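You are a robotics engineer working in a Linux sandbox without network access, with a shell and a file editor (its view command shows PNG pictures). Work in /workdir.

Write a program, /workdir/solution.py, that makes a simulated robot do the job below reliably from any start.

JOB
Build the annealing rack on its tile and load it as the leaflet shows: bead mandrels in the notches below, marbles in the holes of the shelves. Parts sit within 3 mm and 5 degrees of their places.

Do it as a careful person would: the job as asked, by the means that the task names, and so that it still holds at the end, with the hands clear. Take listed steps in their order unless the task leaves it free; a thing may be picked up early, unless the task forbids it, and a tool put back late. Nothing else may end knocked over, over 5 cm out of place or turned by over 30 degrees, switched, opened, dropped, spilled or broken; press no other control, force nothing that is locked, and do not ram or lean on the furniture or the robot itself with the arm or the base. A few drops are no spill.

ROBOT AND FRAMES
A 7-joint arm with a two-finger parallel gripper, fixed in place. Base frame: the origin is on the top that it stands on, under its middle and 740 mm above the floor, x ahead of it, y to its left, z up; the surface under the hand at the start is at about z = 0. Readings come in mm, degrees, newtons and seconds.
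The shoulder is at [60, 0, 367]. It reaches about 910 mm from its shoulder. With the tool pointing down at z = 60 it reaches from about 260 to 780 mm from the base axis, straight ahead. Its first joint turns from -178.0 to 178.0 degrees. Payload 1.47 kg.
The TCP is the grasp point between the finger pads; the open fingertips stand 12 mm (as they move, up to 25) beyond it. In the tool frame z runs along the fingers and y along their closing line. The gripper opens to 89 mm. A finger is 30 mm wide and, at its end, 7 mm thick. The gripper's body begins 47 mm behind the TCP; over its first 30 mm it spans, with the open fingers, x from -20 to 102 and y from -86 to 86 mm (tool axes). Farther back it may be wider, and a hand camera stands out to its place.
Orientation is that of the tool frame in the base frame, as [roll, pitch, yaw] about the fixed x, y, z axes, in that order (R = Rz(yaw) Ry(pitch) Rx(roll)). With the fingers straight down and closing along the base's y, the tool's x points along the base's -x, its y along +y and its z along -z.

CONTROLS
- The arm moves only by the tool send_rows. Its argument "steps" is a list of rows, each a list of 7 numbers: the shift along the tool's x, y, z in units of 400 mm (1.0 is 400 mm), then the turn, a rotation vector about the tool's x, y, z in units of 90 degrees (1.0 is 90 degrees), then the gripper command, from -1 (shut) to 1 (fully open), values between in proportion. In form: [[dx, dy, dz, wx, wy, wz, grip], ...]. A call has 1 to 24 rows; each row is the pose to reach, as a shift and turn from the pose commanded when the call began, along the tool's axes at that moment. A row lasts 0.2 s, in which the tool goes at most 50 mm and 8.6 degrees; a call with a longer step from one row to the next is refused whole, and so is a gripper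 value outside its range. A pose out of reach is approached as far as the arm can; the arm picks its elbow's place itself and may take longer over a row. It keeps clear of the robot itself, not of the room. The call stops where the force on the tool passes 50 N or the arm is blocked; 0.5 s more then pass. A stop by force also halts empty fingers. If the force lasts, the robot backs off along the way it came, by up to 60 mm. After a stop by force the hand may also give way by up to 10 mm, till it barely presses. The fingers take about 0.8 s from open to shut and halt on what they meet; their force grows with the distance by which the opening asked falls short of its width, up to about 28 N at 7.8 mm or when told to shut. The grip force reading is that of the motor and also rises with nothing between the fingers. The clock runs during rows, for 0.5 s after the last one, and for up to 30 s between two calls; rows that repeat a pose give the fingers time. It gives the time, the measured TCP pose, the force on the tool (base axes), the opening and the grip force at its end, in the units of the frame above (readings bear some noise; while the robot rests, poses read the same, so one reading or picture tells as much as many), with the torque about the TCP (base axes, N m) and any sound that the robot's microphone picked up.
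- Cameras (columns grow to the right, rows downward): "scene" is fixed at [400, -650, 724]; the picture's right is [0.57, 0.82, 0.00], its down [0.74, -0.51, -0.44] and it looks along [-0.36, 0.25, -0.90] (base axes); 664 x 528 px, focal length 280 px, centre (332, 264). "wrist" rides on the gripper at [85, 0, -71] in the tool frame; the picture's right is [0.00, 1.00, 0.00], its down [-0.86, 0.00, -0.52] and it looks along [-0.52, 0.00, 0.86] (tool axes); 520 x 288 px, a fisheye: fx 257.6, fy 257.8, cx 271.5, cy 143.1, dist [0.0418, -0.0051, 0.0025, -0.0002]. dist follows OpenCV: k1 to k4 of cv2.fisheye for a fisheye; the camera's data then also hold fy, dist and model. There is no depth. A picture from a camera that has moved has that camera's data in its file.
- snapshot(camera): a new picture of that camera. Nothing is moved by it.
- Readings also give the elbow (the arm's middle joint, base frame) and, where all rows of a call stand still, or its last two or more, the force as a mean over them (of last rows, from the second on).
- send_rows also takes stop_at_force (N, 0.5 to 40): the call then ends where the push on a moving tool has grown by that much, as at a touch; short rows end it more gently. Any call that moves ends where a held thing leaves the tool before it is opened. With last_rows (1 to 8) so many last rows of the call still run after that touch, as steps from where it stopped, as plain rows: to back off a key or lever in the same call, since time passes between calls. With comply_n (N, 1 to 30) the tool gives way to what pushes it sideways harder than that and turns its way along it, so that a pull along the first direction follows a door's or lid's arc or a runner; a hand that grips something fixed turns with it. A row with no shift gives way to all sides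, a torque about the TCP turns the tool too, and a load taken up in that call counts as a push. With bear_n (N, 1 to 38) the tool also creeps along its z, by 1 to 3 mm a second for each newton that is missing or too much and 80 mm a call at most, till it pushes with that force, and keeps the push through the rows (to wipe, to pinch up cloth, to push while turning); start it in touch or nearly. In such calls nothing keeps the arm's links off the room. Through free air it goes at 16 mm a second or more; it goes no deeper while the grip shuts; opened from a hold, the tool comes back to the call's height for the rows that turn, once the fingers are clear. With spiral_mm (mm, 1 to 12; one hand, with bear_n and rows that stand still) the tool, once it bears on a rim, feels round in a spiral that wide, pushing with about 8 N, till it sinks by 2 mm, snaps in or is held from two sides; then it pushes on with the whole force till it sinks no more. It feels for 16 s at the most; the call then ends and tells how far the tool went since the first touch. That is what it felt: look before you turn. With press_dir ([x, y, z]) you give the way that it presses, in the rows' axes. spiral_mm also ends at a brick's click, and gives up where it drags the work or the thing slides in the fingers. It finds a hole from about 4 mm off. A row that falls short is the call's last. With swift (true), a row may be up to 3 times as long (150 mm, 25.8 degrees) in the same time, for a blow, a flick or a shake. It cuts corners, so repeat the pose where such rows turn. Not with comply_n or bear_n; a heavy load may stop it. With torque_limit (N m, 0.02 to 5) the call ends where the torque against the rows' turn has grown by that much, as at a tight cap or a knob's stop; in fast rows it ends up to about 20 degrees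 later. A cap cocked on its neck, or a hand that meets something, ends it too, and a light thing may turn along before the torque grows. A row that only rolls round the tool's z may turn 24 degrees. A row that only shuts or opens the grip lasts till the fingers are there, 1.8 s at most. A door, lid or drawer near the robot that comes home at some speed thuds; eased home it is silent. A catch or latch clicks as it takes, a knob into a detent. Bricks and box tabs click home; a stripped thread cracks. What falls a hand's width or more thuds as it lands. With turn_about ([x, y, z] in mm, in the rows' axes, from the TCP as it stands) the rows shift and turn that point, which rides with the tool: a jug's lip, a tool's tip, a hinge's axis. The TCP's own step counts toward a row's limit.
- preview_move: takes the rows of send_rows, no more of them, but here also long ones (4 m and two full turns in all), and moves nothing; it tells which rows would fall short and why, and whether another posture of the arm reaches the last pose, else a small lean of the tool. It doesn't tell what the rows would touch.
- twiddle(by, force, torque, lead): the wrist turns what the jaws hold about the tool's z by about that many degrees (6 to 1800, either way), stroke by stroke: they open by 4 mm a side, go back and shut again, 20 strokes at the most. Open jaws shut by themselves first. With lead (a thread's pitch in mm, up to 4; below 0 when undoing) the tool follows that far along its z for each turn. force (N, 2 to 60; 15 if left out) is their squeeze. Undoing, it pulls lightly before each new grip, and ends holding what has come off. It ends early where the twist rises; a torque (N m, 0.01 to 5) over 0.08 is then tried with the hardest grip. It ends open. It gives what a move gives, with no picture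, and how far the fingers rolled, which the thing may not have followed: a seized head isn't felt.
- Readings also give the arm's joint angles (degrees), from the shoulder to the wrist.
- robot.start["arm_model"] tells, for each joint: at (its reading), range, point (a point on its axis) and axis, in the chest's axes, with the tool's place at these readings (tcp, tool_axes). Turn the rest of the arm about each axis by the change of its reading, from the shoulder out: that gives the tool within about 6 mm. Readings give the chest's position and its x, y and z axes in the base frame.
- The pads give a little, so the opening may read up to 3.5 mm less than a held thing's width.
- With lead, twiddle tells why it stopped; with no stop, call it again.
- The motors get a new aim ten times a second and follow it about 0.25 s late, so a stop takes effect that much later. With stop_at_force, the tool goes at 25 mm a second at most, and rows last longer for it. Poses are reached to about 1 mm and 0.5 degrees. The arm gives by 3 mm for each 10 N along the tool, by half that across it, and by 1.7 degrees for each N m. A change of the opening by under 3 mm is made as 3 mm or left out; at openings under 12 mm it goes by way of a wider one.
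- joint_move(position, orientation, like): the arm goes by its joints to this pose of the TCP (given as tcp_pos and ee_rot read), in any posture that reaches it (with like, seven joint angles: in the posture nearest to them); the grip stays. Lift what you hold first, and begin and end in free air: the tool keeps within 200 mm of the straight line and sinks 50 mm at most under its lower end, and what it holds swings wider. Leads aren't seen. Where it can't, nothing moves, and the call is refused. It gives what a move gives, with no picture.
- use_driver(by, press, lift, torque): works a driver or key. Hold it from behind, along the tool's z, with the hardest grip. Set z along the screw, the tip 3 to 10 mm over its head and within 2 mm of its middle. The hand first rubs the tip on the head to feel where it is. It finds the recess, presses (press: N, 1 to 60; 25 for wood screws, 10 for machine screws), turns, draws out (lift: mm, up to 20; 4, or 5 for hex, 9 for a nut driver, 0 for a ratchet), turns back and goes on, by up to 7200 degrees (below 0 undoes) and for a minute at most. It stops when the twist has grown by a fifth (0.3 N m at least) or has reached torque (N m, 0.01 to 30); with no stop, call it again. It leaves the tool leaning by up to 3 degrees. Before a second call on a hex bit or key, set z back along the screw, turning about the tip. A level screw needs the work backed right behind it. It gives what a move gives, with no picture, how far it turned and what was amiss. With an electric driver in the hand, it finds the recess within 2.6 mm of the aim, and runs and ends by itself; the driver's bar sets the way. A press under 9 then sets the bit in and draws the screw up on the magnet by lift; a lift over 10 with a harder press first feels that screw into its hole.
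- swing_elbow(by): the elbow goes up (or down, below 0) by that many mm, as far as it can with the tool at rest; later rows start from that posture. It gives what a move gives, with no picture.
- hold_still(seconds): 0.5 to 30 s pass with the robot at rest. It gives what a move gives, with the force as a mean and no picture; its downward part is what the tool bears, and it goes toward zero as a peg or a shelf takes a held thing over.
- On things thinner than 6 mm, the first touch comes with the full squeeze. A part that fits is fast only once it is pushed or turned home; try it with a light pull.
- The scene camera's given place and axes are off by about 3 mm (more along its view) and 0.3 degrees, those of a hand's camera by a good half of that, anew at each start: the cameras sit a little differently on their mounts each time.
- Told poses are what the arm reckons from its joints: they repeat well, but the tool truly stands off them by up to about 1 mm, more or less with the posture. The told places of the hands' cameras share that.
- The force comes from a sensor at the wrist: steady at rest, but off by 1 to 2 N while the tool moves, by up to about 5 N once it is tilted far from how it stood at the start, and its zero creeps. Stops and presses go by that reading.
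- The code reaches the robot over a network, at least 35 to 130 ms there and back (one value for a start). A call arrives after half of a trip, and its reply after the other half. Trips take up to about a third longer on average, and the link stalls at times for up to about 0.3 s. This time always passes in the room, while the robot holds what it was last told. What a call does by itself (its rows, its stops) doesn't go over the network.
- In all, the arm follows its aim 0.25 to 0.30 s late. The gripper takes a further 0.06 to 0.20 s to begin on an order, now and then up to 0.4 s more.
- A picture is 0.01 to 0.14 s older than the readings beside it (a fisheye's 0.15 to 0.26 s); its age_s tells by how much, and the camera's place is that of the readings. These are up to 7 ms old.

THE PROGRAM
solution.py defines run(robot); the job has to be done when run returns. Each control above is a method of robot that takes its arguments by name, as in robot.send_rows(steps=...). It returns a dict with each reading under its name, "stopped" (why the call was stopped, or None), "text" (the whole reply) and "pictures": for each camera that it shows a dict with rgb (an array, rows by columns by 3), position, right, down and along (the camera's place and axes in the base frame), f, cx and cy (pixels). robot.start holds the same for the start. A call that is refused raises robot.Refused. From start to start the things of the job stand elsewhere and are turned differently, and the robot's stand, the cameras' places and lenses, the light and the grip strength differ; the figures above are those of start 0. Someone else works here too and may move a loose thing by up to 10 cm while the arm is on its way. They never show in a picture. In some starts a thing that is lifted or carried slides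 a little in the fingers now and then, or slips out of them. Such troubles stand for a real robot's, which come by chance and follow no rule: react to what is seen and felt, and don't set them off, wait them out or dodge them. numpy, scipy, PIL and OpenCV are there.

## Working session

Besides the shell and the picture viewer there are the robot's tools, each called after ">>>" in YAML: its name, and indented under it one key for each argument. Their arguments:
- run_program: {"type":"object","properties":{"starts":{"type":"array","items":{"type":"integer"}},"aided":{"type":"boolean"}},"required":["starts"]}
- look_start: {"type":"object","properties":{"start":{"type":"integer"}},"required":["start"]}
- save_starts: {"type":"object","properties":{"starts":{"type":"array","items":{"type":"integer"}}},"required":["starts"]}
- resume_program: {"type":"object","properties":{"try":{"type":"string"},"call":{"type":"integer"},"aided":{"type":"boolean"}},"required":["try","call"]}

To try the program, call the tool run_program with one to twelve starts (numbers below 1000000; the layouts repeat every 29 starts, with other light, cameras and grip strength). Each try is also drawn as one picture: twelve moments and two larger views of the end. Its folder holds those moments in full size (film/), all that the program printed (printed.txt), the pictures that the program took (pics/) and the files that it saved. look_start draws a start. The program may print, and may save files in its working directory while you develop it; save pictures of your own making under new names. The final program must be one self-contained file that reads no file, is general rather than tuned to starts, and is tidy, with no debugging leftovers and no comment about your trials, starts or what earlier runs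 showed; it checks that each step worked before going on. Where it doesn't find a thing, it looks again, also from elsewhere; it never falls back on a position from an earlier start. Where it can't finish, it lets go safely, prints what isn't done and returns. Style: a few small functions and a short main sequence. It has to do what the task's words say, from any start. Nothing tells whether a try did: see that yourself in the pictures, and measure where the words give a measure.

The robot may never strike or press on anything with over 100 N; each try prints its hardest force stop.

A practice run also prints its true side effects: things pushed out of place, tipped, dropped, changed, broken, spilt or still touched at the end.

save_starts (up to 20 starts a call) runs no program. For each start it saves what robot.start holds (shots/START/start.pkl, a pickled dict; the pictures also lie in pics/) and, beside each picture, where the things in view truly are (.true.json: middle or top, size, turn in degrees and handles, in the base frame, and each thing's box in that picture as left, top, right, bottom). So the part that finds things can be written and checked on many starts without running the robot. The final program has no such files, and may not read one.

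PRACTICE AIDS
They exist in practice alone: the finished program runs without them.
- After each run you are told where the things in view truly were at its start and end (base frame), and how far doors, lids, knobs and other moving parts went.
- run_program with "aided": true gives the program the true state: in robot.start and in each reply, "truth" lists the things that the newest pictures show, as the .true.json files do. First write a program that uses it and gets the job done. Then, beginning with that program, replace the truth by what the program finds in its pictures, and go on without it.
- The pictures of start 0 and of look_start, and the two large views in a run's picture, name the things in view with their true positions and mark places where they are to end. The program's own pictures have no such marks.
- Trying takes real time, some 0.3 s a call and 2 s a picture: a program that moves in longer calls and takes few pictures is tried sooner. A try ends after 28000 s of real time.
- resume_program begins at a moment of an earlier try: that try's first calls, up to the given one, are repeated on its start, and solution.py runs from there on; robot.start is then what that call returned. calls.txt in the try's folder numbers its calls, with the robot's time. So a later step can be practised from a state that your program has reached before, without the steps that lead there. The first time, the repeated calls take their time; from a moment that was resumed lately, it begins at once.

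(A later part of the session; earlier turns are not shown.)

```bash
cd /workdir && cat src/e_bench.py src/g_job.py src/z_dev.py t_plan.py mk.sh
```

```text
# ---------------------------------------------------------------- what is where

SURE = 0.38                   # the least score of a thing that is really there
SEEN = 0.3                    # the same for a close look at a place where it is expected
TOURS = (                     # the camera's place and heading for each picture
    [((x, -160, 300), -90) for x in (190, 0, -190)] + [((x, 80, 300), 90) for x in (-190, 0, 190)],
    [((x, y, 290), 0) for x, y in ((330, -170), (330, 20), (60, 30), (60, -170))]
    + [((x, y, 290), 180) for x, y in ((-60, -170), (-60, 30), (-330, 20), (-330, -170))])


@dataclass(eq=False)
class Part:
    kind: Kind
    pose: np.ndarray          # None while it is lost

    @property
    def body(self):
        return Body() if self.pose is None else self.kind.body.at(self.pose)

    @property
    def placed(self):
        return any(self.sits_at(goal) for goal in self.kind.goals)

    def sits_at(self, place):
        if self.pose is None or (np.abs(self.pose - place)[:3, 3] > (2.5, 2.5, 4)).any():
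            return False
        return self.turned_as(place, 4.5)

    def turned_as(self, frame, tolerance):
        turns = inv(tidied(self.kind, self.pose)) @ frame @ self.kind.symmetries
        return np.trace(turns[:, :3, :3], axis1=1, axis2=2).max() > 1 + 2 * np.cos(np.radians(tolerance))


def tidied(kind, frame):
    """The same pose, with a round thing's meaningless roll set to a plain value."""
    axis = frame[:3, 2] * np.sign(frame[2, 2] + 1e-9)
    if kind is MARBLE:
        return pose(frame[:3, 3])
    if kind.symmetries is not ROUND:
        return frame
    heading = np.degrees(np.arctan2(axis[1], axis[0])) if axis[2] < 0.97 else 0
    return swung(pose(frame[:3, 3], Z * heading), Z, axis)


def settled(kind, frame, ground):
    """The pose, levelled if it is nearly level and set on what bears it."""
    rise = frame[2, :3]
    axis = np.abs(rise).argmax()
    if abs(rise[axis]) > np.cos(np.radians(4)):
        frame = swung(frame, frame[:3, axis], Z * np.sign(rise[axis]))
    for place in kind.homes + kind.goals:
        if Part(kind, frame).sits_at(place):
            return raised(frame, place[2, 3] - frame[2, 3])
    skin = apply(frame, kind.body.skin(4))
    gap = ground.distance(skin[skin[:, 2] < skin[:, 2].min() + 1]).min()
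    return raised(frame, -gap) if abs(gap) < 3.5 else frame


def colour_seen(kind, frame, views, others):
    """The share of the thing's visible core that has its colour, and how many points are visible."""
    core = apply(frame, kind.core)
    colours = np.concatenate([view.colour_map(kind)[view.index(view.project(core))][view.sees(core, Body(), others)]
                              for view in views])
    return colours.sum() / (len(colours) + 0.5), len(colours)


def locate(kind, guess, views, others, slack=(4, 4, 4, 8, 8, 8), about=None, shifts=(0 * X,)):
    """The thing's pose near the guess, tried with each shift, and a score of how surely it is there."""
    about = pose(guess[:3, 3]) if about is None else about
    fits = [fit(kind.outline, kind.body, pose(shift) @ guess, views, others, slack, about) for shift in shifts]
    scored = [(frame, share * colour_seen(kind, frame, views, others)[0]) for frame, share in fits]
    return max(scored, key=lambda found: found[1] - 0.004 * np.linalg.norm((found[0] - guess)[:3, 3]))


def overlaps(kind, frame, body):
    return body.distance(apply(frame, np.vstack([kind.core, kind.body.skin(8)]))).min() < -4


class Bench:
    """What the robot knows of the things on the table."""

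    def __init__(self, arm):
        self.arm = arm
        self.parts = [Part(kind, home) for kind in PARTS for home in kind.homes]
        self.walls = union(LEAFLET.body.at(pose((x, 150, 6), X * 60)) for x in (-200, 200))
        self.failed = []          # poses of the hand in which a grip went wrong

    def world(self, *without):
        return FIXTURES + self.walls + union(part.body for part in self.parts if part not in without)

    def tour(self, stations):
        """Takes a picture from each station that the arm can get to."""
        shots = []
        for place, heading in stations:
            hand = hand_pose(place, heading, 25) @ pose((-85, 0, 71))
            if self.arm.posture([hand], self.world()) is not None:
                with contextlib.suppress(NoWay):
                    self.arm.travel(hand, self.world())
                    shots.append(self.arm.shoot())
        return shots

    def views(self, shots):
        views = [self.arm.view(shot) for shot in shots]
        for view in views:
            view.mask(self.walls)
        return views

    def get_bearings(self):
        """Finds the kit, the camera's true seat, the leaflet and then the parts."""
        arm, prior = self.arm, self.walls
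        arm.move(raised(arm.hand, max(0, 400 - arm.hand[2, 3])))
        shots = [arm.shoot("scene"), arm.shoot()]
        for stations in TOURS:
            arm.kit = arm.kit @ kit_in([arm.view(shot) for shot in shots])
            self.walls = prior + ROBOT_STAND.at(inv(arm.kit))
            shots = shots[2:] + self.tour(stations)
            if self.calibrate(shots):
                break
        else:
            raise Trouble("the kit was not found")
        leaflet, share = leaflet_in([arm.view(shot) for shot in shots])
        self.walls = (LEAFLET.body.at(leaflet) if share > 0.5 else prior) + ROBOT_STAND.at(inv(arm.kit))
        self.take_stock(self.views(shots))

    def calibrate(self, shots):
        """Sets the kit's pose, the camera's seat and the tile's colour; tells whether the kit fits."""
        arm = self.arm
        arm.kit = arm.kit @ kit_in([arm.view(shot) for shot in shots])
        views = [arm.view(shot) for shot in shots]
        told, parts = views[0].camera, union(part.body for part in self.parts)
        frame, share = fit(KIT_OUTLINE, FIXTURES, pose(), views, parts, (5, 5, 0.05, 0.02, 0.02, 1, 2, 2, 4, 0.3, 0.3, 0.3),
                           reaches=(9, 7, 6, 4, 2.5, 1.5, 1.5))
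        if share < 0.55:
            return False
        arm.kit, arm.mount = arm.kit @ frame, inv(told) @ views[0].camera
        tile = apply(frame, grid(np.linspace(-70, 70, 8), (-20, 0, 20), [TILE_TOP]))
        arm.white = np.median(np.vstack([view.tones[view.index(view.project(tile))][view.sees(tile, Body(), Body())]
                                         for view in views]), 0)
        return True

    def survey(self, doubted=None):
        """Looks the table over, closely at a doubted place, and from other sides if a part is not found."""
        shots = [] if doubted is None else self.tour(((*doubted[:2], 250), heading) for heading in (-150, -30, 90))
        for stations in TOURS:
            shots += self.tour(stations)
            self.take_stock(self.views(shots))
            if all(part.pose is not None for part in self.parts):
                break

    def take_stock(self, views):
        """Checks each part where it was last seen, and searches for those that are not there."""
        for part in self.parts:
            if part.pose is not None:
                others = self.world(part)
                frame, score = locate(part.kind, part.pose, views, others)
                if score > SURE:
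                    part.pose = settled(part.kind, tidied(part.kind, frame), others)
                elif not part.placed or colour_seen(part.kind, part.pose, views, others)[1] > len(part.kind.core):
                    part.pose = None
        for kind in PARTS:
            lost = [part for part in self.parts if part.kind is kind and part.pose is None]
            found = self.search(kind, views) if lost else []
            for frame in found:
                if lost and not overlaps(kind, frame, union(part.body for part in self.parts)):
                    lost.pop().pose = settled(kind, frame, self.world())

    def search(self, kind, views):
        """All poses in which a thing of this kind shows, the surest first."""
        others = self.world()
        ground = FIXTURES + union(part.body for part in self.parts if part.placed)
        guesses = [tidied(kind, climb(kind, rough, views)[0]) for rough in candidates(kind, views, ground, self.walls)]
        if kind is REST:
            guesses += [guess @ turn(X, 180) for guess in guesses]
        fits = [locate(kind, guess, views, others) for guess in guesses + kind.homes + kind.goals]
        return [tidied(kind, frame) for frame, score in sorted(fits, key=lambda found: -found[1]) if score > SURE]


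# ---------------------------------------------------------------- the job

AROUND = np.array([0 * X, 2.5 * X, -2.5 * X, 2.5 * Y, -2.5 * Y])
SLIDES = np.arange(0, 16, 1.5)
MOST_MOVES, MOST_TROUBLES = 70, 16


def take(bench, move):
    """Looks at the part from close by, grips it and lifts it."""
    arm, part, grip = bench.arm, move.part, move.grip
    others, hand = bench.world(part), move.source @ grip.hand
    hovers = [backed(hand, HOVER + more) for more in (0, 20, 45, 75)]
    hover = next((hover for hover in hovers if min(clearances(hover, OPEN, others)) > 8), hovers[-1])
    arm.travel(hover, bench.world(), onward=[hand])
    frame, score = locate(part.kind, move.source, bench.views([arm.shoot()]), others, (4, 4, 1, 3, 3, 6), None, AROUND)
    if score < SEEN:
        raise Trouble(f"the {part.kind.name} is not where it was")
    move.source = part.pose = settled(part.kind, frame, others)
    hand = move.source @ grip.hand
    arm.jaws(opening_for(hand, grip.width, others))
    if arm.move(backed(hand, 40), 10, stop_at_force=6):
        arm.move(hand, 3, stop_at_force=5)
    offset = (inv(arm.hand) @ hand)[:3, 3]
    if np.linalg.norm(offset) > 2.5:
        raise Trouble(f"the fingers met something at the {part.kind.name}")
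    arm.jaws(0)
    check_hold(arm, move)
    move.held = pose(offset * (1, 0, 1)) @ inv(grip.hand)
    arm.move(raised(hand, 25), 8, stop_at_force=20)
    check_hold(arm, move)


def check_hold(arm, move):
    if not -5 < arm.gap - move.grip.width < 3:
        raise Trouble(f"the {move.part.kind.name} is not well in the fingers")


def in_hand(kind, hand, held, views, others):
    """The pose of a held part, which may have slid down, and the share of its outline that shows there."""
    fits = [fit(kind.outline, kind.body, raised(hand @ held, -slide), views, others,
                (0.2, 0.2, 0.7, 0.5, 1.5, 0.5), hand @ pose(Z * 15), (4, 2.5, 1.5)) for slide in SLIDES]
    return max(fits, key=lambda found: found[1] - 0.008 * np.linalg.norm((found[0] - hand @ held)[:3, 3]))


def sight(bench, move):
    """Measures the part in the hand and the tile in one picture; gives the hand's pose for the target."""
    arm, kind = bench.arm, move.part.kind
    views = bench.views([arm.shoot()])
    check_hold(arm, move)
    frame, _ = in_hand(kind, arm.hand, move.held, views, bench.world(move.part))
    move.held = inv(arm.hand) @ frame
    parts = union(part.body for part in bench.parts if part is not move.part) + kind.body.at(frame)
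    tile, share = fit(TILE_OUTLINE, TILE, pose(), views, parts, (1, 1, 0.7, 0.05, 0.05, 0.3), reaches=(4, 2.5, 1.5))
    on_rack = TILE.distance(move.target[:3, 3], 99) < 80 and share > 0.6
    return (tile if on_rack else pose()) @ move.target @ inv(move.held)


def lower(arm, hand, start):
    """Lowers the hand till its load bears, giving way to pushes from the side; tells how high it stayed."""
    arm.move(raised(hand, start), 4, stop_at_force=4)
    weight = arm.force
    arm.move(raised(hand, -4), 1.5, stop_at_force=3)
    for _ in range(20):
        push, height = arm.force - weight, arm.hand[2, 3] - hand[2, 3]
        if push[2] > (4 if height < 2 else 9) or height < -7 or arm.gap < 3:
            break
        arm.move(pose((*np.clip(push[:2] * 0.4, -0.8, 0.8), -1.2)) @ inv(arm.kit) @ arm.aim)
    return arm.hand[2, 3] - hand[2, 3]


def put(bench, move):
    """Carries the part over its target, lines it up by sight, lowers it home and lets go."""
    arm, part, kind = bench.arm, move.part, move.part.kind
    others, above, hand = bench.world(part), kind.sink + 18, move.target @ inv(move.held)
    arm.travel(raised(hand, above), others, kind.body.at(move.held), [hand])
    for aside in AROUND * 0.7:
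        hand = pose(aside) @ sight(bench, move)
        height = lower(arm, hand, kind.sink + 5)
        check_hold(arm, move)
        if height < 3.5:
            break
        arm.move(raised(hand, above), 8)
    else:
        raise Trouble(f"the {kind.name} does not go in")
    part.pose = move.target
    let_go(bench, move)
    frame, score = locate(kind, move.target, bench.views([arm.shoot()]), others, (3, 3, 1, 3, 3, 3), None, AROUND)
    if score < SEEN:
        raise Trouble(f"the {kind.name} did not stay where it was put")
    part.pose = settled(kind, frame, others)


def let_go(bench, move):
    """Opens as far as there is room, draws back and opens fully."""
    arm, hand = bench.arm, inv(bench.arm.kit) @ bench.arm.aim
    if arm.opening == 0:
        arm.jaws(opening_for(hand, max(arm.gap, move.grip.width), bench.world(move.part)))
    move.held = None
    arm.move(backed(hand, HOVER), 10, stop_at_force=15)
    arm.jaws(OPEN)


def take_back(bench, move):
    """Sets a part that is still in the fingers down where it came from."""
    arm, kind, hand = bench.arm, move.part.kind, move.source @ inv(move.held)
    with contextlib.suppress(Trouble):
        arm.move(raised(arm.hand, 25), 8, stop_at_force=15)
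        arm.travel(raised(hand, 35), bench.world(move.part), kind.body.at(move.held), [hand])
        lower(arm, hand, 25)


def carry_out(bench, move):
    """Makes the move; if it goes wrong, the hand ends empty and clear."""
    try:
        take(bench, move)
        put(bench, move)
    except Trouble:
        bench.failed += [frame @ move.grip.hand for frame in (move.source, move.target)]
        if move.held is not None and bench.arm.gap > 3:
            take_back(bench, move)
        let_go(bench, move)
        raise


def open_goals(bench):
    """The places in the rack that are still empty, in the leaflet's order."""
    return [(kind, goal) for kind in PARTS for goal in kind.goals
            if not any(part.kind is kind and part.sits_at(goal) for part in bench.parts)]


def build(bench):
    """Fills the rack, and looks the table over after each trouble and at the end."""
    troubles, doubted, stale = 0, None, False
    for _ in range(MOST_MOVES):
        try:
            if stale or not open_goals(bench):
                bench.survey(doubted)
            if not open_goals(bench) or troubles == MOST_TROUBLES:
                return
            move = next_move(bench, *open_goals(bench)[0])
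            doubted = move.source[:3, 3]
            carry_out(bench, move)
            doubted, stale = None, False
        except Trouble as trouble:
            print("Setback:", trouble)
            troubles, stale = troubles + 1, True


def run(robot):
    bench = Bench(Arm(robot))
    try:
        bench.get_bearings()
    except Trouble as trouble:
        print("Nothing is built:", trouble)
        return
    build(bench)
    missing = [kind.name for kind, _ in open_goals(bench)]
    print("Not in place: " + ", ".join(missing) if missing else "The rack is built and loaded.")


# ---- dev hooks
import pickle, time as _time
_LOG = open("log.txt", "w"); _SHOTS = []; _T0 = _time.process_time()
def L(*a): print(*a, file=_LOG, flush=True)
def _f(v, n=1): return "(" + ",".join(f"{x:.{n}f}" for x in v) + ")"
def _p(T): return _f(T[:3, 3]) + _f(turn_of(T))
def _h(T): return _f(T[:3, 3]) + "hd%.0f ln%.0f" % (np.degrees(np.arctan2(T[1, 0], T[0, 0])), np.degrees(np.arcsin(T[2, 0])))
def _wrap(owner, name, after):
    old = owner[name] if isinstance(owner, dict) else getattr(owner, name)
    def new(*a, **k):
        try: r = old(*a, **k)
        except Trouble as e:
            L("  !!", name, e); raise
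        after(r, *a, **k); return r
    if isinstance(owner, dict): owner[name] = new
    else: setattr(owner, name, new)
def _mv(r, arm, target, *a, **k):
    E = arm.hand[:3, 3] - target[:3, 3]
    L("    t%.0f move" % arm.reading["t"], _h(target), "err", _f(E), _f(turn_of(arm.hand @ inv(target))), "F", _f(inv(arm.kit)[:3, :3] @ arm.reading["force"]), "gap", arm.gap, (arm.reading["stopped"] or "").replace("stopped in row ", "STOP").replace(": the force on the tool changed by as much as was asked; the commanded pose now lies on the row's line, as far along as the tool got", ""), {x: y for x, y in k.items() if x != "stop_at_force"} or "")
_wrap(Arm, "move", _mv)
_wrap(Arm, "travel", lambda r, arm, t, *a, **k: L("    t%.0f travel" % arm.reading["t"], _h(t), "via z%.0f" % (inv(arm.kit) @ arm.aim)[2, 3], np.round(arm.reading["joint angles"]).astype(int).tolist()))
_wrap(Arm, "jaws", lambda r, arm, o: L("    jaws %.0f" % o, arm.gap, arm.reading["finger_force"], "F", _f(inv(arm.kit)[:3, :3] @ arm.reading["force"])))
def _sh(r, arm, *a):
    _SHOTS.append(dict(shot=r, kit=arm.kit, mount=arm.mount, white=arm.white, fits=[], t=arm.reading["t"])); L("    shot", len(_SHOTS) - 1)
_wrap(Arm, "shoot", _sh)
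def _loc(r, kind, guess, views, *a, **k):
    if len(views) == 1:
        L("    locate", kind.name, _f(r[0][:3, 3]), "d", _f((r[0] - guess)[:3, 3]), _f(turn_of(r[0] @ inv(guess))), "score %.2f" % r[1], "shot", len(_SHOTS) - 1); _SHOTS[-1]["fits"].append((kind.name, r[0], guess))
_wrap(globals(), "locate", _loc)
def _inh(r, kind, hand, held, views, others):
    guess = hand @ held
    L("    locate-held", kind.name, _f(r[0][:3, 3]), "d", _f((r[0] - guess)[:3, 3]), _f(turn_of(r[0] @ inv(guess))), "score %.2f" % r[1], "shot", len(_SHOTS) - 1)
    _SHOTS[-1]["fits"].append((kind.name, r[0], guess)); _SHOTS[-1]["held"] = (kind.name, hand, held, others.solids)
_wrap(globals(), "in_hand", _inh)
def _fit(r, outline, own, guess, views, *a, **k):
    if outline is TILE_OUTLINE or outline is KIT_OUTLINE:
        L("    tile", _p(r[0]), "%.2f" % r[1]); _SHOTS[-1]["fits"].append(("tile", r[0], guess))
_wrap(globals(), "fit", _fit)
def _nm(m, *a): L("MOVE", m.part.kind.name, _f(m.source[:3, 3], 0), "->", _f(m.target[:3, 3], 0), "w", m.grip.width, "cost %.1f" % m.cost, _h(m.source @ m.grip.hand), _h(m.target @ m.grip.hand), "cpu %.0f" % (_time.process_time() - _T0))
_wrap(globals(), "next_move", _nm)
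_wrap(Bench, "take_stock", lambda r, b, v: L("STOCK", *[p.kind.name[:2] + ("?" if p.pose is None else "*" if p.placed else _f(p.pose[:3, 3], 0) + ("t%.0f" % angle_between(p.pose[:3, 2], Z) if p.kind in (REST, POST) else "")) for p in b.parts]))
_wrap(globals(), "lower", lambda r, arm, *a: L("    lowered %.1f" % r, "F", _f(arm.force)))
for _n in ("take", "put", "next_move"): _wrap(globals(), _n, lambda *a, **k: None)

class _Count:
    def __init__(self, robot, n=0): self._r, self.n, self.start, self.Refused = robot, n, robot.start, robot.Refused
    def __getattr__(self, name):
        def call(**k):
            self.n += 1; r = getattr(self._r, name)(**k); self.last = r
            if "spiral_mm" in k or "bear_n" in k or "comply_n" in k: L("      text:", r["text"][:400].replace("\n", " | "))
            return r
        return call
def _save(bench):
    arm = bench.arm
    state = dict(arm={k: v for k, v in vars(arm).items() if k not in ("robot", "reading", "kinematics")}, kin=vars(arm.kinematics),
                 bench={k: v for k, v in vars(bench).items() if k not in ("arm", "parts", "walls")}, walls=bench.walls.solids,
                 parts=[{k: v for k, v in vars(p).items() if k != "kind"} for p in bench.parts], n=arm.robot.n,
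                 reading={k: v for k, v in arm.reading.items() if k != "pictures"})
    pickle.dump(state, open("ck_%d.pkl" % arm.robot.n, "wb")); L("CK", arm.robot.n)
def _load(robot, path):
    state = pickle.load(open(path, "rb"))
    arm = Arm.__new__(Arm); vars(arm).update(state["arm"]); arm.robot, arm.reading = robot, state["reading"]; robot.n = state["n"]
    arm.kinematics = Kinematics.__new__(Kinematics); vars(arm.kinematics).update(state["kin"])
    bench = Bench(arm); vars(bench).update(state["bench"]); bench.walls = Body(state["walls"])
    for p, q in zip(bench.parts, state["parts"]): vars(p).update(q)
    return bench
_next = next_move
def next_move(bench, *a):
    _save(bench); return _next(bench, *a)
def _truth(arm, *names):
    r = arm.robot.snapshot(camera="scene")
    for t in r.get("truth", []):
        if any(n in t["name"] for n in names): L("      truth", t["name"], _f(apply(inv(arm.kit), t["centre"])), t["yaw"], t["tilt"])
_run = run
def run(robot):
    robot = _Count(robot)
    try:
        if robot.start["t"] > 0.5:
            bench = _load(robot, open("/workdir/resume.txt").read().strip())
            (globals().get("experiment") or build)(bench)
        elif "experiment" in globals():
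            bench = Bench(Arm(robot)); bench.get_bearings(); experiment(bench)
        else:
            _run(robot)
    finally:
        L("END cpu %.0f" % (_time.process_time() - _T0)); pickle.dump(_SHOTS, open("shots.pkl", "wb"))
exec(open('ds.py').read())
for f in ('e_bench','f_plan','g_job'): exec(open(f'src/{f}.py').read())
def _f(v, n=0): return "(" + ",".join(f"{x:.{n}f}" for x in v) + ")"
def _h(T): return "hd%.0f ln%.0f ro%.0f" % (np.degrees(np.arctan2(T[1, 0], T[0, 0])), np.degrees(np.arcsin(T[2, 0])), np.degrees(np.arcsin(T[2, 1])))
import os
class R:
    """kinematic stand-in for the robot"""
    class Refused(Exception): pass
    def out(self,T,q): 
        self.T,self.q=T,q; return {'tcp_pos':T[:3,3],'ee_rot':Rotation.from_matrix(T[:3,:3]).as_euler('xyz',degrees=True),'joint angles':q,'finger_gap':self.g,'stopped':None,'text':''}
    def joint_move(self,position,orientation,like): self.n+=1; return self.out(reading_pose({'tcp_pos':position,'ee_rot':orientation}),np.array(like))
    def send_rows(self,steps,**k):
        q=self.q; self.g=(steps[-1][6]+1)*44.5
        for s in steps:
            T=self.T@pose(np.array(s[:3])*400,np.array(s[3:6])*90); q2=self.k.solve(T,q)
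            if q2 is None: print('      row out of reach',_f(q))
            else: q=q2
        return self.out(T,q)
def bench_of(s):
    r=R(); r.start=pickle.load(open(f'shots/{s}/start.pkl','rb')); arm=Arm(r); b=Bench(arm); r.k=arm.kinematics; r.g=89; r.n=0; r.out(arm.aim,np.array(r.start['joint angles']))
    arm.kit,b.walls,ps=pickle.load(open(f'v/b{s}.pkl','rb'))
    for p,q in zip(b.parts,ps): p.pose=tidied(p.kind,q)
    arm.move(raised(arm.hand, max(0, 400 - arm.hand[2, 3])))
    return b
def act(b,m):
    arm=b.arm; o=b.world(m.part); h=m.source@m.grip.hand; held=inv(m.grip.hand); t=m.target@m.grip.hand
    arm.travel(backed(h,HOVER),b.world(),onward=[h]); arm.jaws(m.grip.width); arm.move(h,10); m.q=arm.reading['joint angles']; arm.move(raised(h,25),10)
    arm.travel(raised(t,m.part.kind.sink+18),o,m.part.kind.body.at(held),[t]); arm.move(t,10); m.part.pose=tidied(m.part.kind,m.target); arm.move(backed(t,HOVER),10); arm.jaws(89)
for s in [int(a) for a in sys.argv[1:] if __name__=='__main__']:
    b=bench_of(s); print('S',s)
    for i in range(40):
        if not open_goals(b): break
        t=time.time()
        try: m=next_move(b,*open_goals(b)[0])
        except Trouble as e: print('  !!',e); break
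        t=time.time()-t; n=b.arm.robot.n; note=''
        try: act(b,m)
        except Trouble as e: note='!! '+str(e); b.failed+=[f@m.grip.hand for f in (m.source,m.target)]
        if b.arm.robot.n>n+2: note+=' detour'
        if m.cost>8 or note or not m.part.placed or t>3: print('  ',m.part.kind.name,_f(m.source[:3,3]),_f(m.target[:3,3]),m.grip.width,'c%.1f'%m.cost,_h(m.source@m.grip.hand),'|',_h(m.target@m.grip.hand),'%.0fs'%t,_f(m.q) if hasattr(m,'q') and abs(m.q[4])>90 else '',note)
#!/bin/bash
# mk.sh [final | exp_file]
cd /workdir; cat src/[a-g]_*.py > solution.py
[ "$1" = final ] || cat src/z_dev.py $1 >> solution.py; python -m py_compile solution.py; wc -l solution.py
```

```bash
cd /workdir && cat src/c_vision.py
```

```text
# ---------------------------------------------------------------- vision

def camera_pose(picture):
    matrix = pose(picture["position"])
    axes = np.transpose([picture[key] for key in ("right", "down", "along")])
    matrix[:3, :3] = Rotation.from_matrix(axes).as_matrix()
    return matrix


def tones_of(rgb):
    """Log brightness, and log ratios of red and of blue to green."""
    red, green, blue = cv2.split(np.log(cv2.GaussianBlur(rgb.astype(np.float32), (0, 0), 1.0) + 2))
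    return np.dstack([green - np.percentile(green, 85), red - green, blue - green])


class View:
    """A picture with its camera's pose and whatever of the hand it shows."""

    def __init__(self, picture, camera, hand=Body(), white=(0, 0, 0)):
        self.picture, self.camera = picture, camera
        self.focal, self.centre = (picture["f"], picture.get("fy", picture["f"])), (picture["cx"], picture["cy"])
        self.smooth = cv2.GaussianBlur(picture["rgb"].astype(np.float32), (0, 0), 0.7)
        self.tones = tones_of(picture["rgb"]) - np.float32(white)
        self.clear = np.zeros(self.smooth.shape[:2], np.uint8)
        self.clear[3:-3, 8:-8] = 1
        self.maps = {}
        self.mask(hand)

    @property
    def eye(self):
        return self.camera[:3, 3]

    def bend(self, angle):
        """How far from the picture's centre a ray at this angle lands, in focal lengths."""
        if self.picture.get("model") == "fisheye":
            return angle * np.polyval([*self.picture["dist"][::-1], 1], angle * angle)
        return np.tan(angle)

    def project(self, points, camera=None):
        camera = self.camera if camera is None else camera
        local = (points - camera[:3, 3]) @ camera[:3, :3]
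        radius = np.hypot(local[..., 0], local[..., 1]) + 1e-9
        bent = self.bend(np.minimum(np.arctan2(radius, local[..., 2]), 1.5))
        return local[..., :2] * (bent / radius)[..., None] * self.focal + self.centre

    def mask(self, body):
        """Leaves out the pixels that look at the body."""
        rows, columns = self.clear.shape
        flat = (grid(np.arange(rows), np.arange(columns))[:, ::-1] - self.centre) / self.focal
        angles = np.linspace(0, 1.5, 100)
        angle = np.interp(np.linalg.norm(flat, axis=1), self.bend(angles), angles)
        rays = self.camera[:3, :3] @ np.vstack([unit(flat).T * np.sin(angle), np.cos(angle)])
        for frame, half, _, _ in body.solids:
            eye, ways = apply(inv(frame), self.eye)[:, None], frame[:3, :3].T @ rays + 1e-9
            ends = (-half[:, None] - eye) / ways, (half[:, None] - eye) / ways
            enter, leave = np.minimum(*ends).max(0), np.maximum(*ends).min(0)
            self.clear[((leave > enter) & (enter > 0)).reshape(rows, columns)] = 0

    def index(self, pixels):
        """Row and column of each pixel; all outside fall on the border."""
        rows, columns = self.clear.shape
        whole = np.rint(pixels).astype(int)
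        return whole[..., 1].clip(0, rows - 1), whole[..., 0].clip(0, columns - 1)

    def colour_map(self, kind):
        """How well each pixel has the kind's colour, from 0 to 1."""
        if kind not in self.maps:
            light, red, blue = cv2.split(self.tones)
            margins = [np.minimum(tone - low, high - tone) / soft for tone, (low, high), soft in
                       zip((light, red, blue, red + blue), kind.colour, (0.2, 0.03, 0.03, 0.02))]
            self.maps[kind] = np.clip(np.min(margins, 0) + 0.5, 0, 1)
        return self.maps[kind]

    def edge_map(self):
        """For eight directions, how surely an edge runs that way near each pixel."""
        if "edges" not in self.maps:
            dy, dx = np.gradient(cv2.GaussianBlur(self.smooth, (0, 0), 0.6), axis=(0, 1))
            total = (dx * dx + dy * dy).sum(-1)
            layers = []
            for angle in np.arange(8) * np.pi / 8:
                across = ((dy * np.cos(angle) - dx * np.sin(angle)) ** 2).sum(-1)
                sure = (across / (total + 1e-3)) ** 3 * across / (across + 25)
                layers.append(cv2.GaussianBlur(cv2.dilate(sure, np.ones((2, 2))), (0, 0), 1.0))
            self.maps["edges"] = np.dstack(layers)
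        return self.maps["edges"]

    def sees(self, points, own, others):
        """Which points are in the picture and hidden neither by their own body nor by others."""
        steps = np.array([1.5, 3, 5, 8, 12, 16, 21, 27, 34, 42, 50, 60, 70, 82, 95])
        rays = points[:, None] + unit(self.eye - points)[:, None] * steps[:, None]
        return ((self.clear[self.index(self.project(points))] > 0)
                & (own.distance(rays, 2) > -0.3).all(1)
                & (others.distance(rays, 2) > np.minimum(steps / 8 - 0.5, 1.2)).all(1))

    def match(self, outline, frame, own, others, reach):
        """Finds the edge near each visible outline point, up to `reach` pixels off.

        Gives the points (in their own frame), the normals in the picture, the
        pixels found and a weight that is near 0 where there is no edge."""
        points, facing = (a[0] for a in contour(outline, apply(inv(frame), self.eye)[None]))
        facing[facing] = self.sees(apply(frame, points[facing]), own.at(frame), others)
        points, tangents = points[facing], outline[facing, 1]
        pixels = self.project(apply(frame, points))
        normals = unit(self.project(apply(frame, points + 0.2 * tangents)) - pixels)[:, ::-1] * (1, -1)
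        if not len(points):
            return points, normals, pixels, np.zeros(0)
        offsets = np.arange(-reach - 1, reach + 1.01, 0.5)
        lines = pixels[:, None] + normals[:, None] * offsets[:, None]
        along = normals[:, None, ::-1] * (1, -1)
        strips = [cv2.remap(self.smooth, np.float32(lines + s * along), None, cv2.INTER_CUBIC) for s in (-1, 0, 1)]
        profile = np.mean(strips, 0)
        slope = np.linalg.norm(profile[:, 2:] - profile[:, :-2], axis=-1)
        left, middle, right = slope[:, :-2], slope[:, 1:-1], slope[:, 2:]
        offsets = offsets[2:-2] + 0.25 * (left - right) / np.minimum(left - 2 * middle + right, -1e-6)
        sure = np.where((middle >= left) & (middle > right), middle ** 2 / (middle ** 2 + 30), 0)
        best = np.argmax(sure * middle ** 0.25 / (1 + (offsets / reach) ** 2), axis=1)
        chosen = np.arange(len(points)), best
        found = pixels + normals * np.clip(offsets[chosen], -reach, reach)[:, None]
        return points, normals, found, sure[chosen]


def adjust(misses, weights, values, slack, scale):
    """Robust least squares on `misses(values)`, each value held near 0 by its slack."""
    for _ in range(4):
        miss = misses(values)
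        slopes = np.transpose([(misses(values + 0.01 * step) - miss) / 0.01 for step in np.eye(len(values))])
        weighted = slopes.T * weights / (1 + (miss / scale) ** 2) ** 2 / max(scale, 1.0) ** 2
        values = values - np.linalg.solve(weighted @ slopes + np.diag(slack ** -2.0),
                                          weighted @ miss + values / slack ** 2)
    return values


def fit(outline, own, guess, views, others, slack, about=None, reaches=(6, 4, 2.5, 1.5)):
    """Moves an outline onto the edges in the views; gives its pose and the share that matched.

    `slack` tells how far it may shift along, and turn about, the axes of the
    frame `about` (its own if left out). With six more figures the cameras may
    move alike on their mount, and stay so."""
    slack, about = np.array(slack, float), guess if about is None else about
    values, cameras = 0 * slack, [view.camera for view in views]

    def placed(values):
        mount = pose(values[6:9], values[9:]) if len(values) > 6 else pose()
        return about @ pose(values[:3], values[3:6]) @ inv(about) @ guess, [camera @ mount for camera in cameras]

    def misses(values):
        frame, moved = placed(values)
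        return np.concatenate([((view.project(apply(frame, points), camera) - found) * normals).sum(1)
                               for view, camera, (points, normals, found, _) in zip(views, moved, matches)])

    frame = guess
    for reach in reaches:
        matches = [view.match(outline, frame, own, others, reach) for view in views]
        weights = np.concatenate([match[3] for match in matches])
        values = adjust(misses, weights, values, slack, reach / 2)
        frame, moved = placed(values)
        for view, camera in zip(views, moved):
            view.camera = camera
    return frame, (weights * np.exp(-misses(values) ** 2 / 1.5)).sum() / (len(weights) + 4)


def colour_share(kind, poses, views):
    """For each pose, how much of the thing's core has its colour in the views."""
    points = spread(poses, kind.core)
    hits, seen = 0, 0.5
    for view in views:
        index = view.index(view.project(points))
        hits = hits + (view.colour_map(kind)[index] * view.clear[index]).sum(1)
        seen = seen + view.clear[index].sum(1)
    return hits / seen


def edge_share(kind, poses, views, samples):
    """For each pose, how much of the thing's outline lies on edges in the views."""
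    outline = np.random.default_rng(0).permutation(kind.outline)[:samples]
    turns = poses[:, :3, :3].transpose(0, 2, 1)
    tangents = outline[:, 1] @ turns
    hits, seen = 0, samples / 10
    for view in views:
        points, facing = contour(outline, (turns @ (view.eye - poses[:, :3, 3])[..., None])[..., 0])
        points = points @ turns + poses[:, None, :3, 3]
        pixels = view.project(points)
        way = view.project(points + tangents) - pixels
        direction = np.rint(np.arctan2(way[..., 1], way[..., 0]) * 8 / np.pi).astype(int) % 8
        index = view.index(pixels)
        facing = facing * view.clear[index]
        hits = hits + (view.edge_map()[(*index, direction)] * facing).sum(1)
        seen = seen + facing.sum(1)
    return hits / seen


def likeness(kind, poses, views, samples=100):
    return edge_share(kind, poses, views, samples) * colour_share(kind, poses, views)


def climb(kind, start, views, free=np.ones(6)):
    """Improves a rough pose by trying ever smaller changes."""
    random = np.random.default_rng(0)
    swing = 400 / max(np.abs(kind.outline[:, 0]).max(), 30)
    for size in (1, 1, 0.6, 0.6, 0.35, 0.2):
        steps = random.normal(size=(100, 6)) * (random.random((100, 6)) < 0.6) * size * free
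        steps[0] = 0
        poses = np.tile(start, (len(steps), 1, 1))
        poses[:, :3, :3] = Rotation.from_rotvec(steps[:, 3:] * swing, degrees=True).as_matrix() @ start[:3, :3]
        poses[:, :3, 3] += steps[:, :3] * (3, 3, 5)
        scores = likeness(kind, poses, views)
        start = poses[scores.argmax()]
    return start, scores.max()


def distinct(poses, scores, count, apart):
    """The best poses that are at least `apart` from each other."""
    chosen = []
    while len(chosen) < count and scores.max(initial=0) > 0:
        chosen.append(poses[scores.argmax()])
        scores = np.where(np.linalg.norm(poses[:, :3, 3] - chosen[-1][:3, 3], axis=1) < apart, 0, scores)
    return chosen


def best_of(kind, poses, views, count, apart):
    """Sifts many poses by colour first and then, ever more closely, by edges."""
    def in_batches(measure, *options):
        return np.concatenate([np.zeros(0)] + [measure(kind, poses[i:i + 1000], views, *options)
                                               for i in range(0, len(poses), 1000)])

    colours = in_batches(colour_share)
    poses = poses[colours > max(0.3, 0.55 * colours.max(initial=0))]
    poses = poses[np.argsort(-in_batches(edge_share, 24))[:3000]]
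    return distinct(poses, in_batches(likeness), count, apart)


def candidates(kind, views, ground, walls):
    """Rough poses in which a thing of this kind may lie on the ground, clear of the walls."""
    step, low = 4, np.array([-640, -440])
    heights = np.zeros((320, 220))
    tops = ground.skin(3)
    cells = np.rint((tops[:, :2] - low) / step).astype(int).clip(0, np.array(heights.shape) - 1)
    np.maximum.at(heights, tuple(cells.T), tops[:, 2])

    def height(places):
        cells = np.rint((places[..., :2] - low) / step).astype(int)
        return heights[cells[..., 0], cells[..., 1]]

    places = grid(np.arange(-500, 501, 5), np.arange(-285, 301, 5), [0.0])
    places = places[walls.distance(places + 20 * Z) > 8]
    columns = places[:, None] + (height(places)[:, None] + np.arange(2, 45, 8))[..., None] * Z
    hits, seen = 0, 0.3
    for view in views:
        index = view.index(view.project(columns))
        busy = cv2.dilate(view.edge_map().max(-1), np.ones((17, 17))) > 0.35
        hits = hits + (cv2.blur(view.colour_map(kind), (5, 5)) * busy * view.clear)[index]
        seen = seen + view.clear[index]
    places = places[(hits / seen).max(1) > 0.45]
    skin, poses = kind.body.skin(8), []
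    for posture in kind.postures:
        points = apply(posture, skin)
        points = points[np.argsort(points[:, 2])[:len(points) // 2:1 + len(points) // 60]]
        batch = np.tile(posture, (len(places), 1, 1))
        batch[:, :3, 3] = places + (height(places[:, None] + points) - points[:, 2]).max(1)[:, None] * Z
        poses.append(batch)
    return best_of(kind, np.concatenate(poses), views, 20, 14)


def kit_in(views):
    """The kit's rough pose in the base frame, by its pattern of colours, and how well that matched."""
    step = 5
    span = np.arange(-1100, 1101, step)
    floor = grid(span, span, [22.0])
    layers = [(MAT, (-0.8, -0.06, 0.16)), (HOLDERS, (-0.3, 0.2, -0.28)), (TILE, (0, 0, 0))]
    layers += [(kind.body.at(home), tone) for kind, tone in
               ((SHELF, (0, 0, 0)), (MARBLE, (0, -0.35, 0)), (MANDREL, (0, -0.2, 0.5))) for home in kind.homes]
    near = np.arange(-400, 401, step)
    pattern = np.tile(np.float32([0, -0.06, 0.11]), (len(near), len(near), 1))
    for body, tone in layers:
        covered = body.distance(grid(near, near, (12, 22, 32))).reshape(len(near), len(near), 3).min(-1) < 1
        pattern[covered] = tone

    def contrast(tones):
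        tones = np.float32(tones * (1, 2, 2))
        return np.clip(cv2.GaussianBlur(tones, (0, 0), 1.5) - cv2.GaussianBlur(tones, (0, 0), 10), -0.4, 0.4)

    scene = 0
    for view in views:
        index = view.index(view.project(floor).reshape(len(span), len(span), 2))
        scene = scene + contrast(np.maximum(view.tones[index], (-1.2, -1, -1))) * view.clear[index][..., None]
    scene = np.float32(scene + np.random.default_rng(0).normal(0, 0.02, scene.shape))
    best, middle = (-1, None), len(near) // 2
    for yaw in np.arange(0, 360, 2.5):
        turned = cv2.warpAffine(contrast(pattern), cv2.getRotationMatrix2D((middle, middle), yaw, 1), pattern.shape[:2])
        _, score, _, (column, row) = cv2.minMaxLoc(cv2.matchTemplate(scene, turned, cv2.TM_CCORR_NORMED))
        if score > best[0]:
            best = score, pose((span[row + middle], span[column + middle], 0), Z * yaw)
    return best[1]


def leaflet_in(views):
    """The pose of the leaflet, which stands behind the mat."""
    places = grid(np.arange(-200, 201, 6), np.arange(104, 260, 4), [6.0])
    poses = np.tile(LEAFLET.postures, (len(places), 1, 1))
    poses[:, :3, 3] = np.repeat(places, len(LEAFLET.postures), 0)
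    fits = [fit(LEAFLET.outline, Body(), guess, views, FIXTURES, (8, 3, 4, 0.3, 2, 1))
            for guess in best_of(LEAFLET, poses, views, 6, 8)]
    return max(fits, key=lambda found: found[1], default=(None, 0))
```

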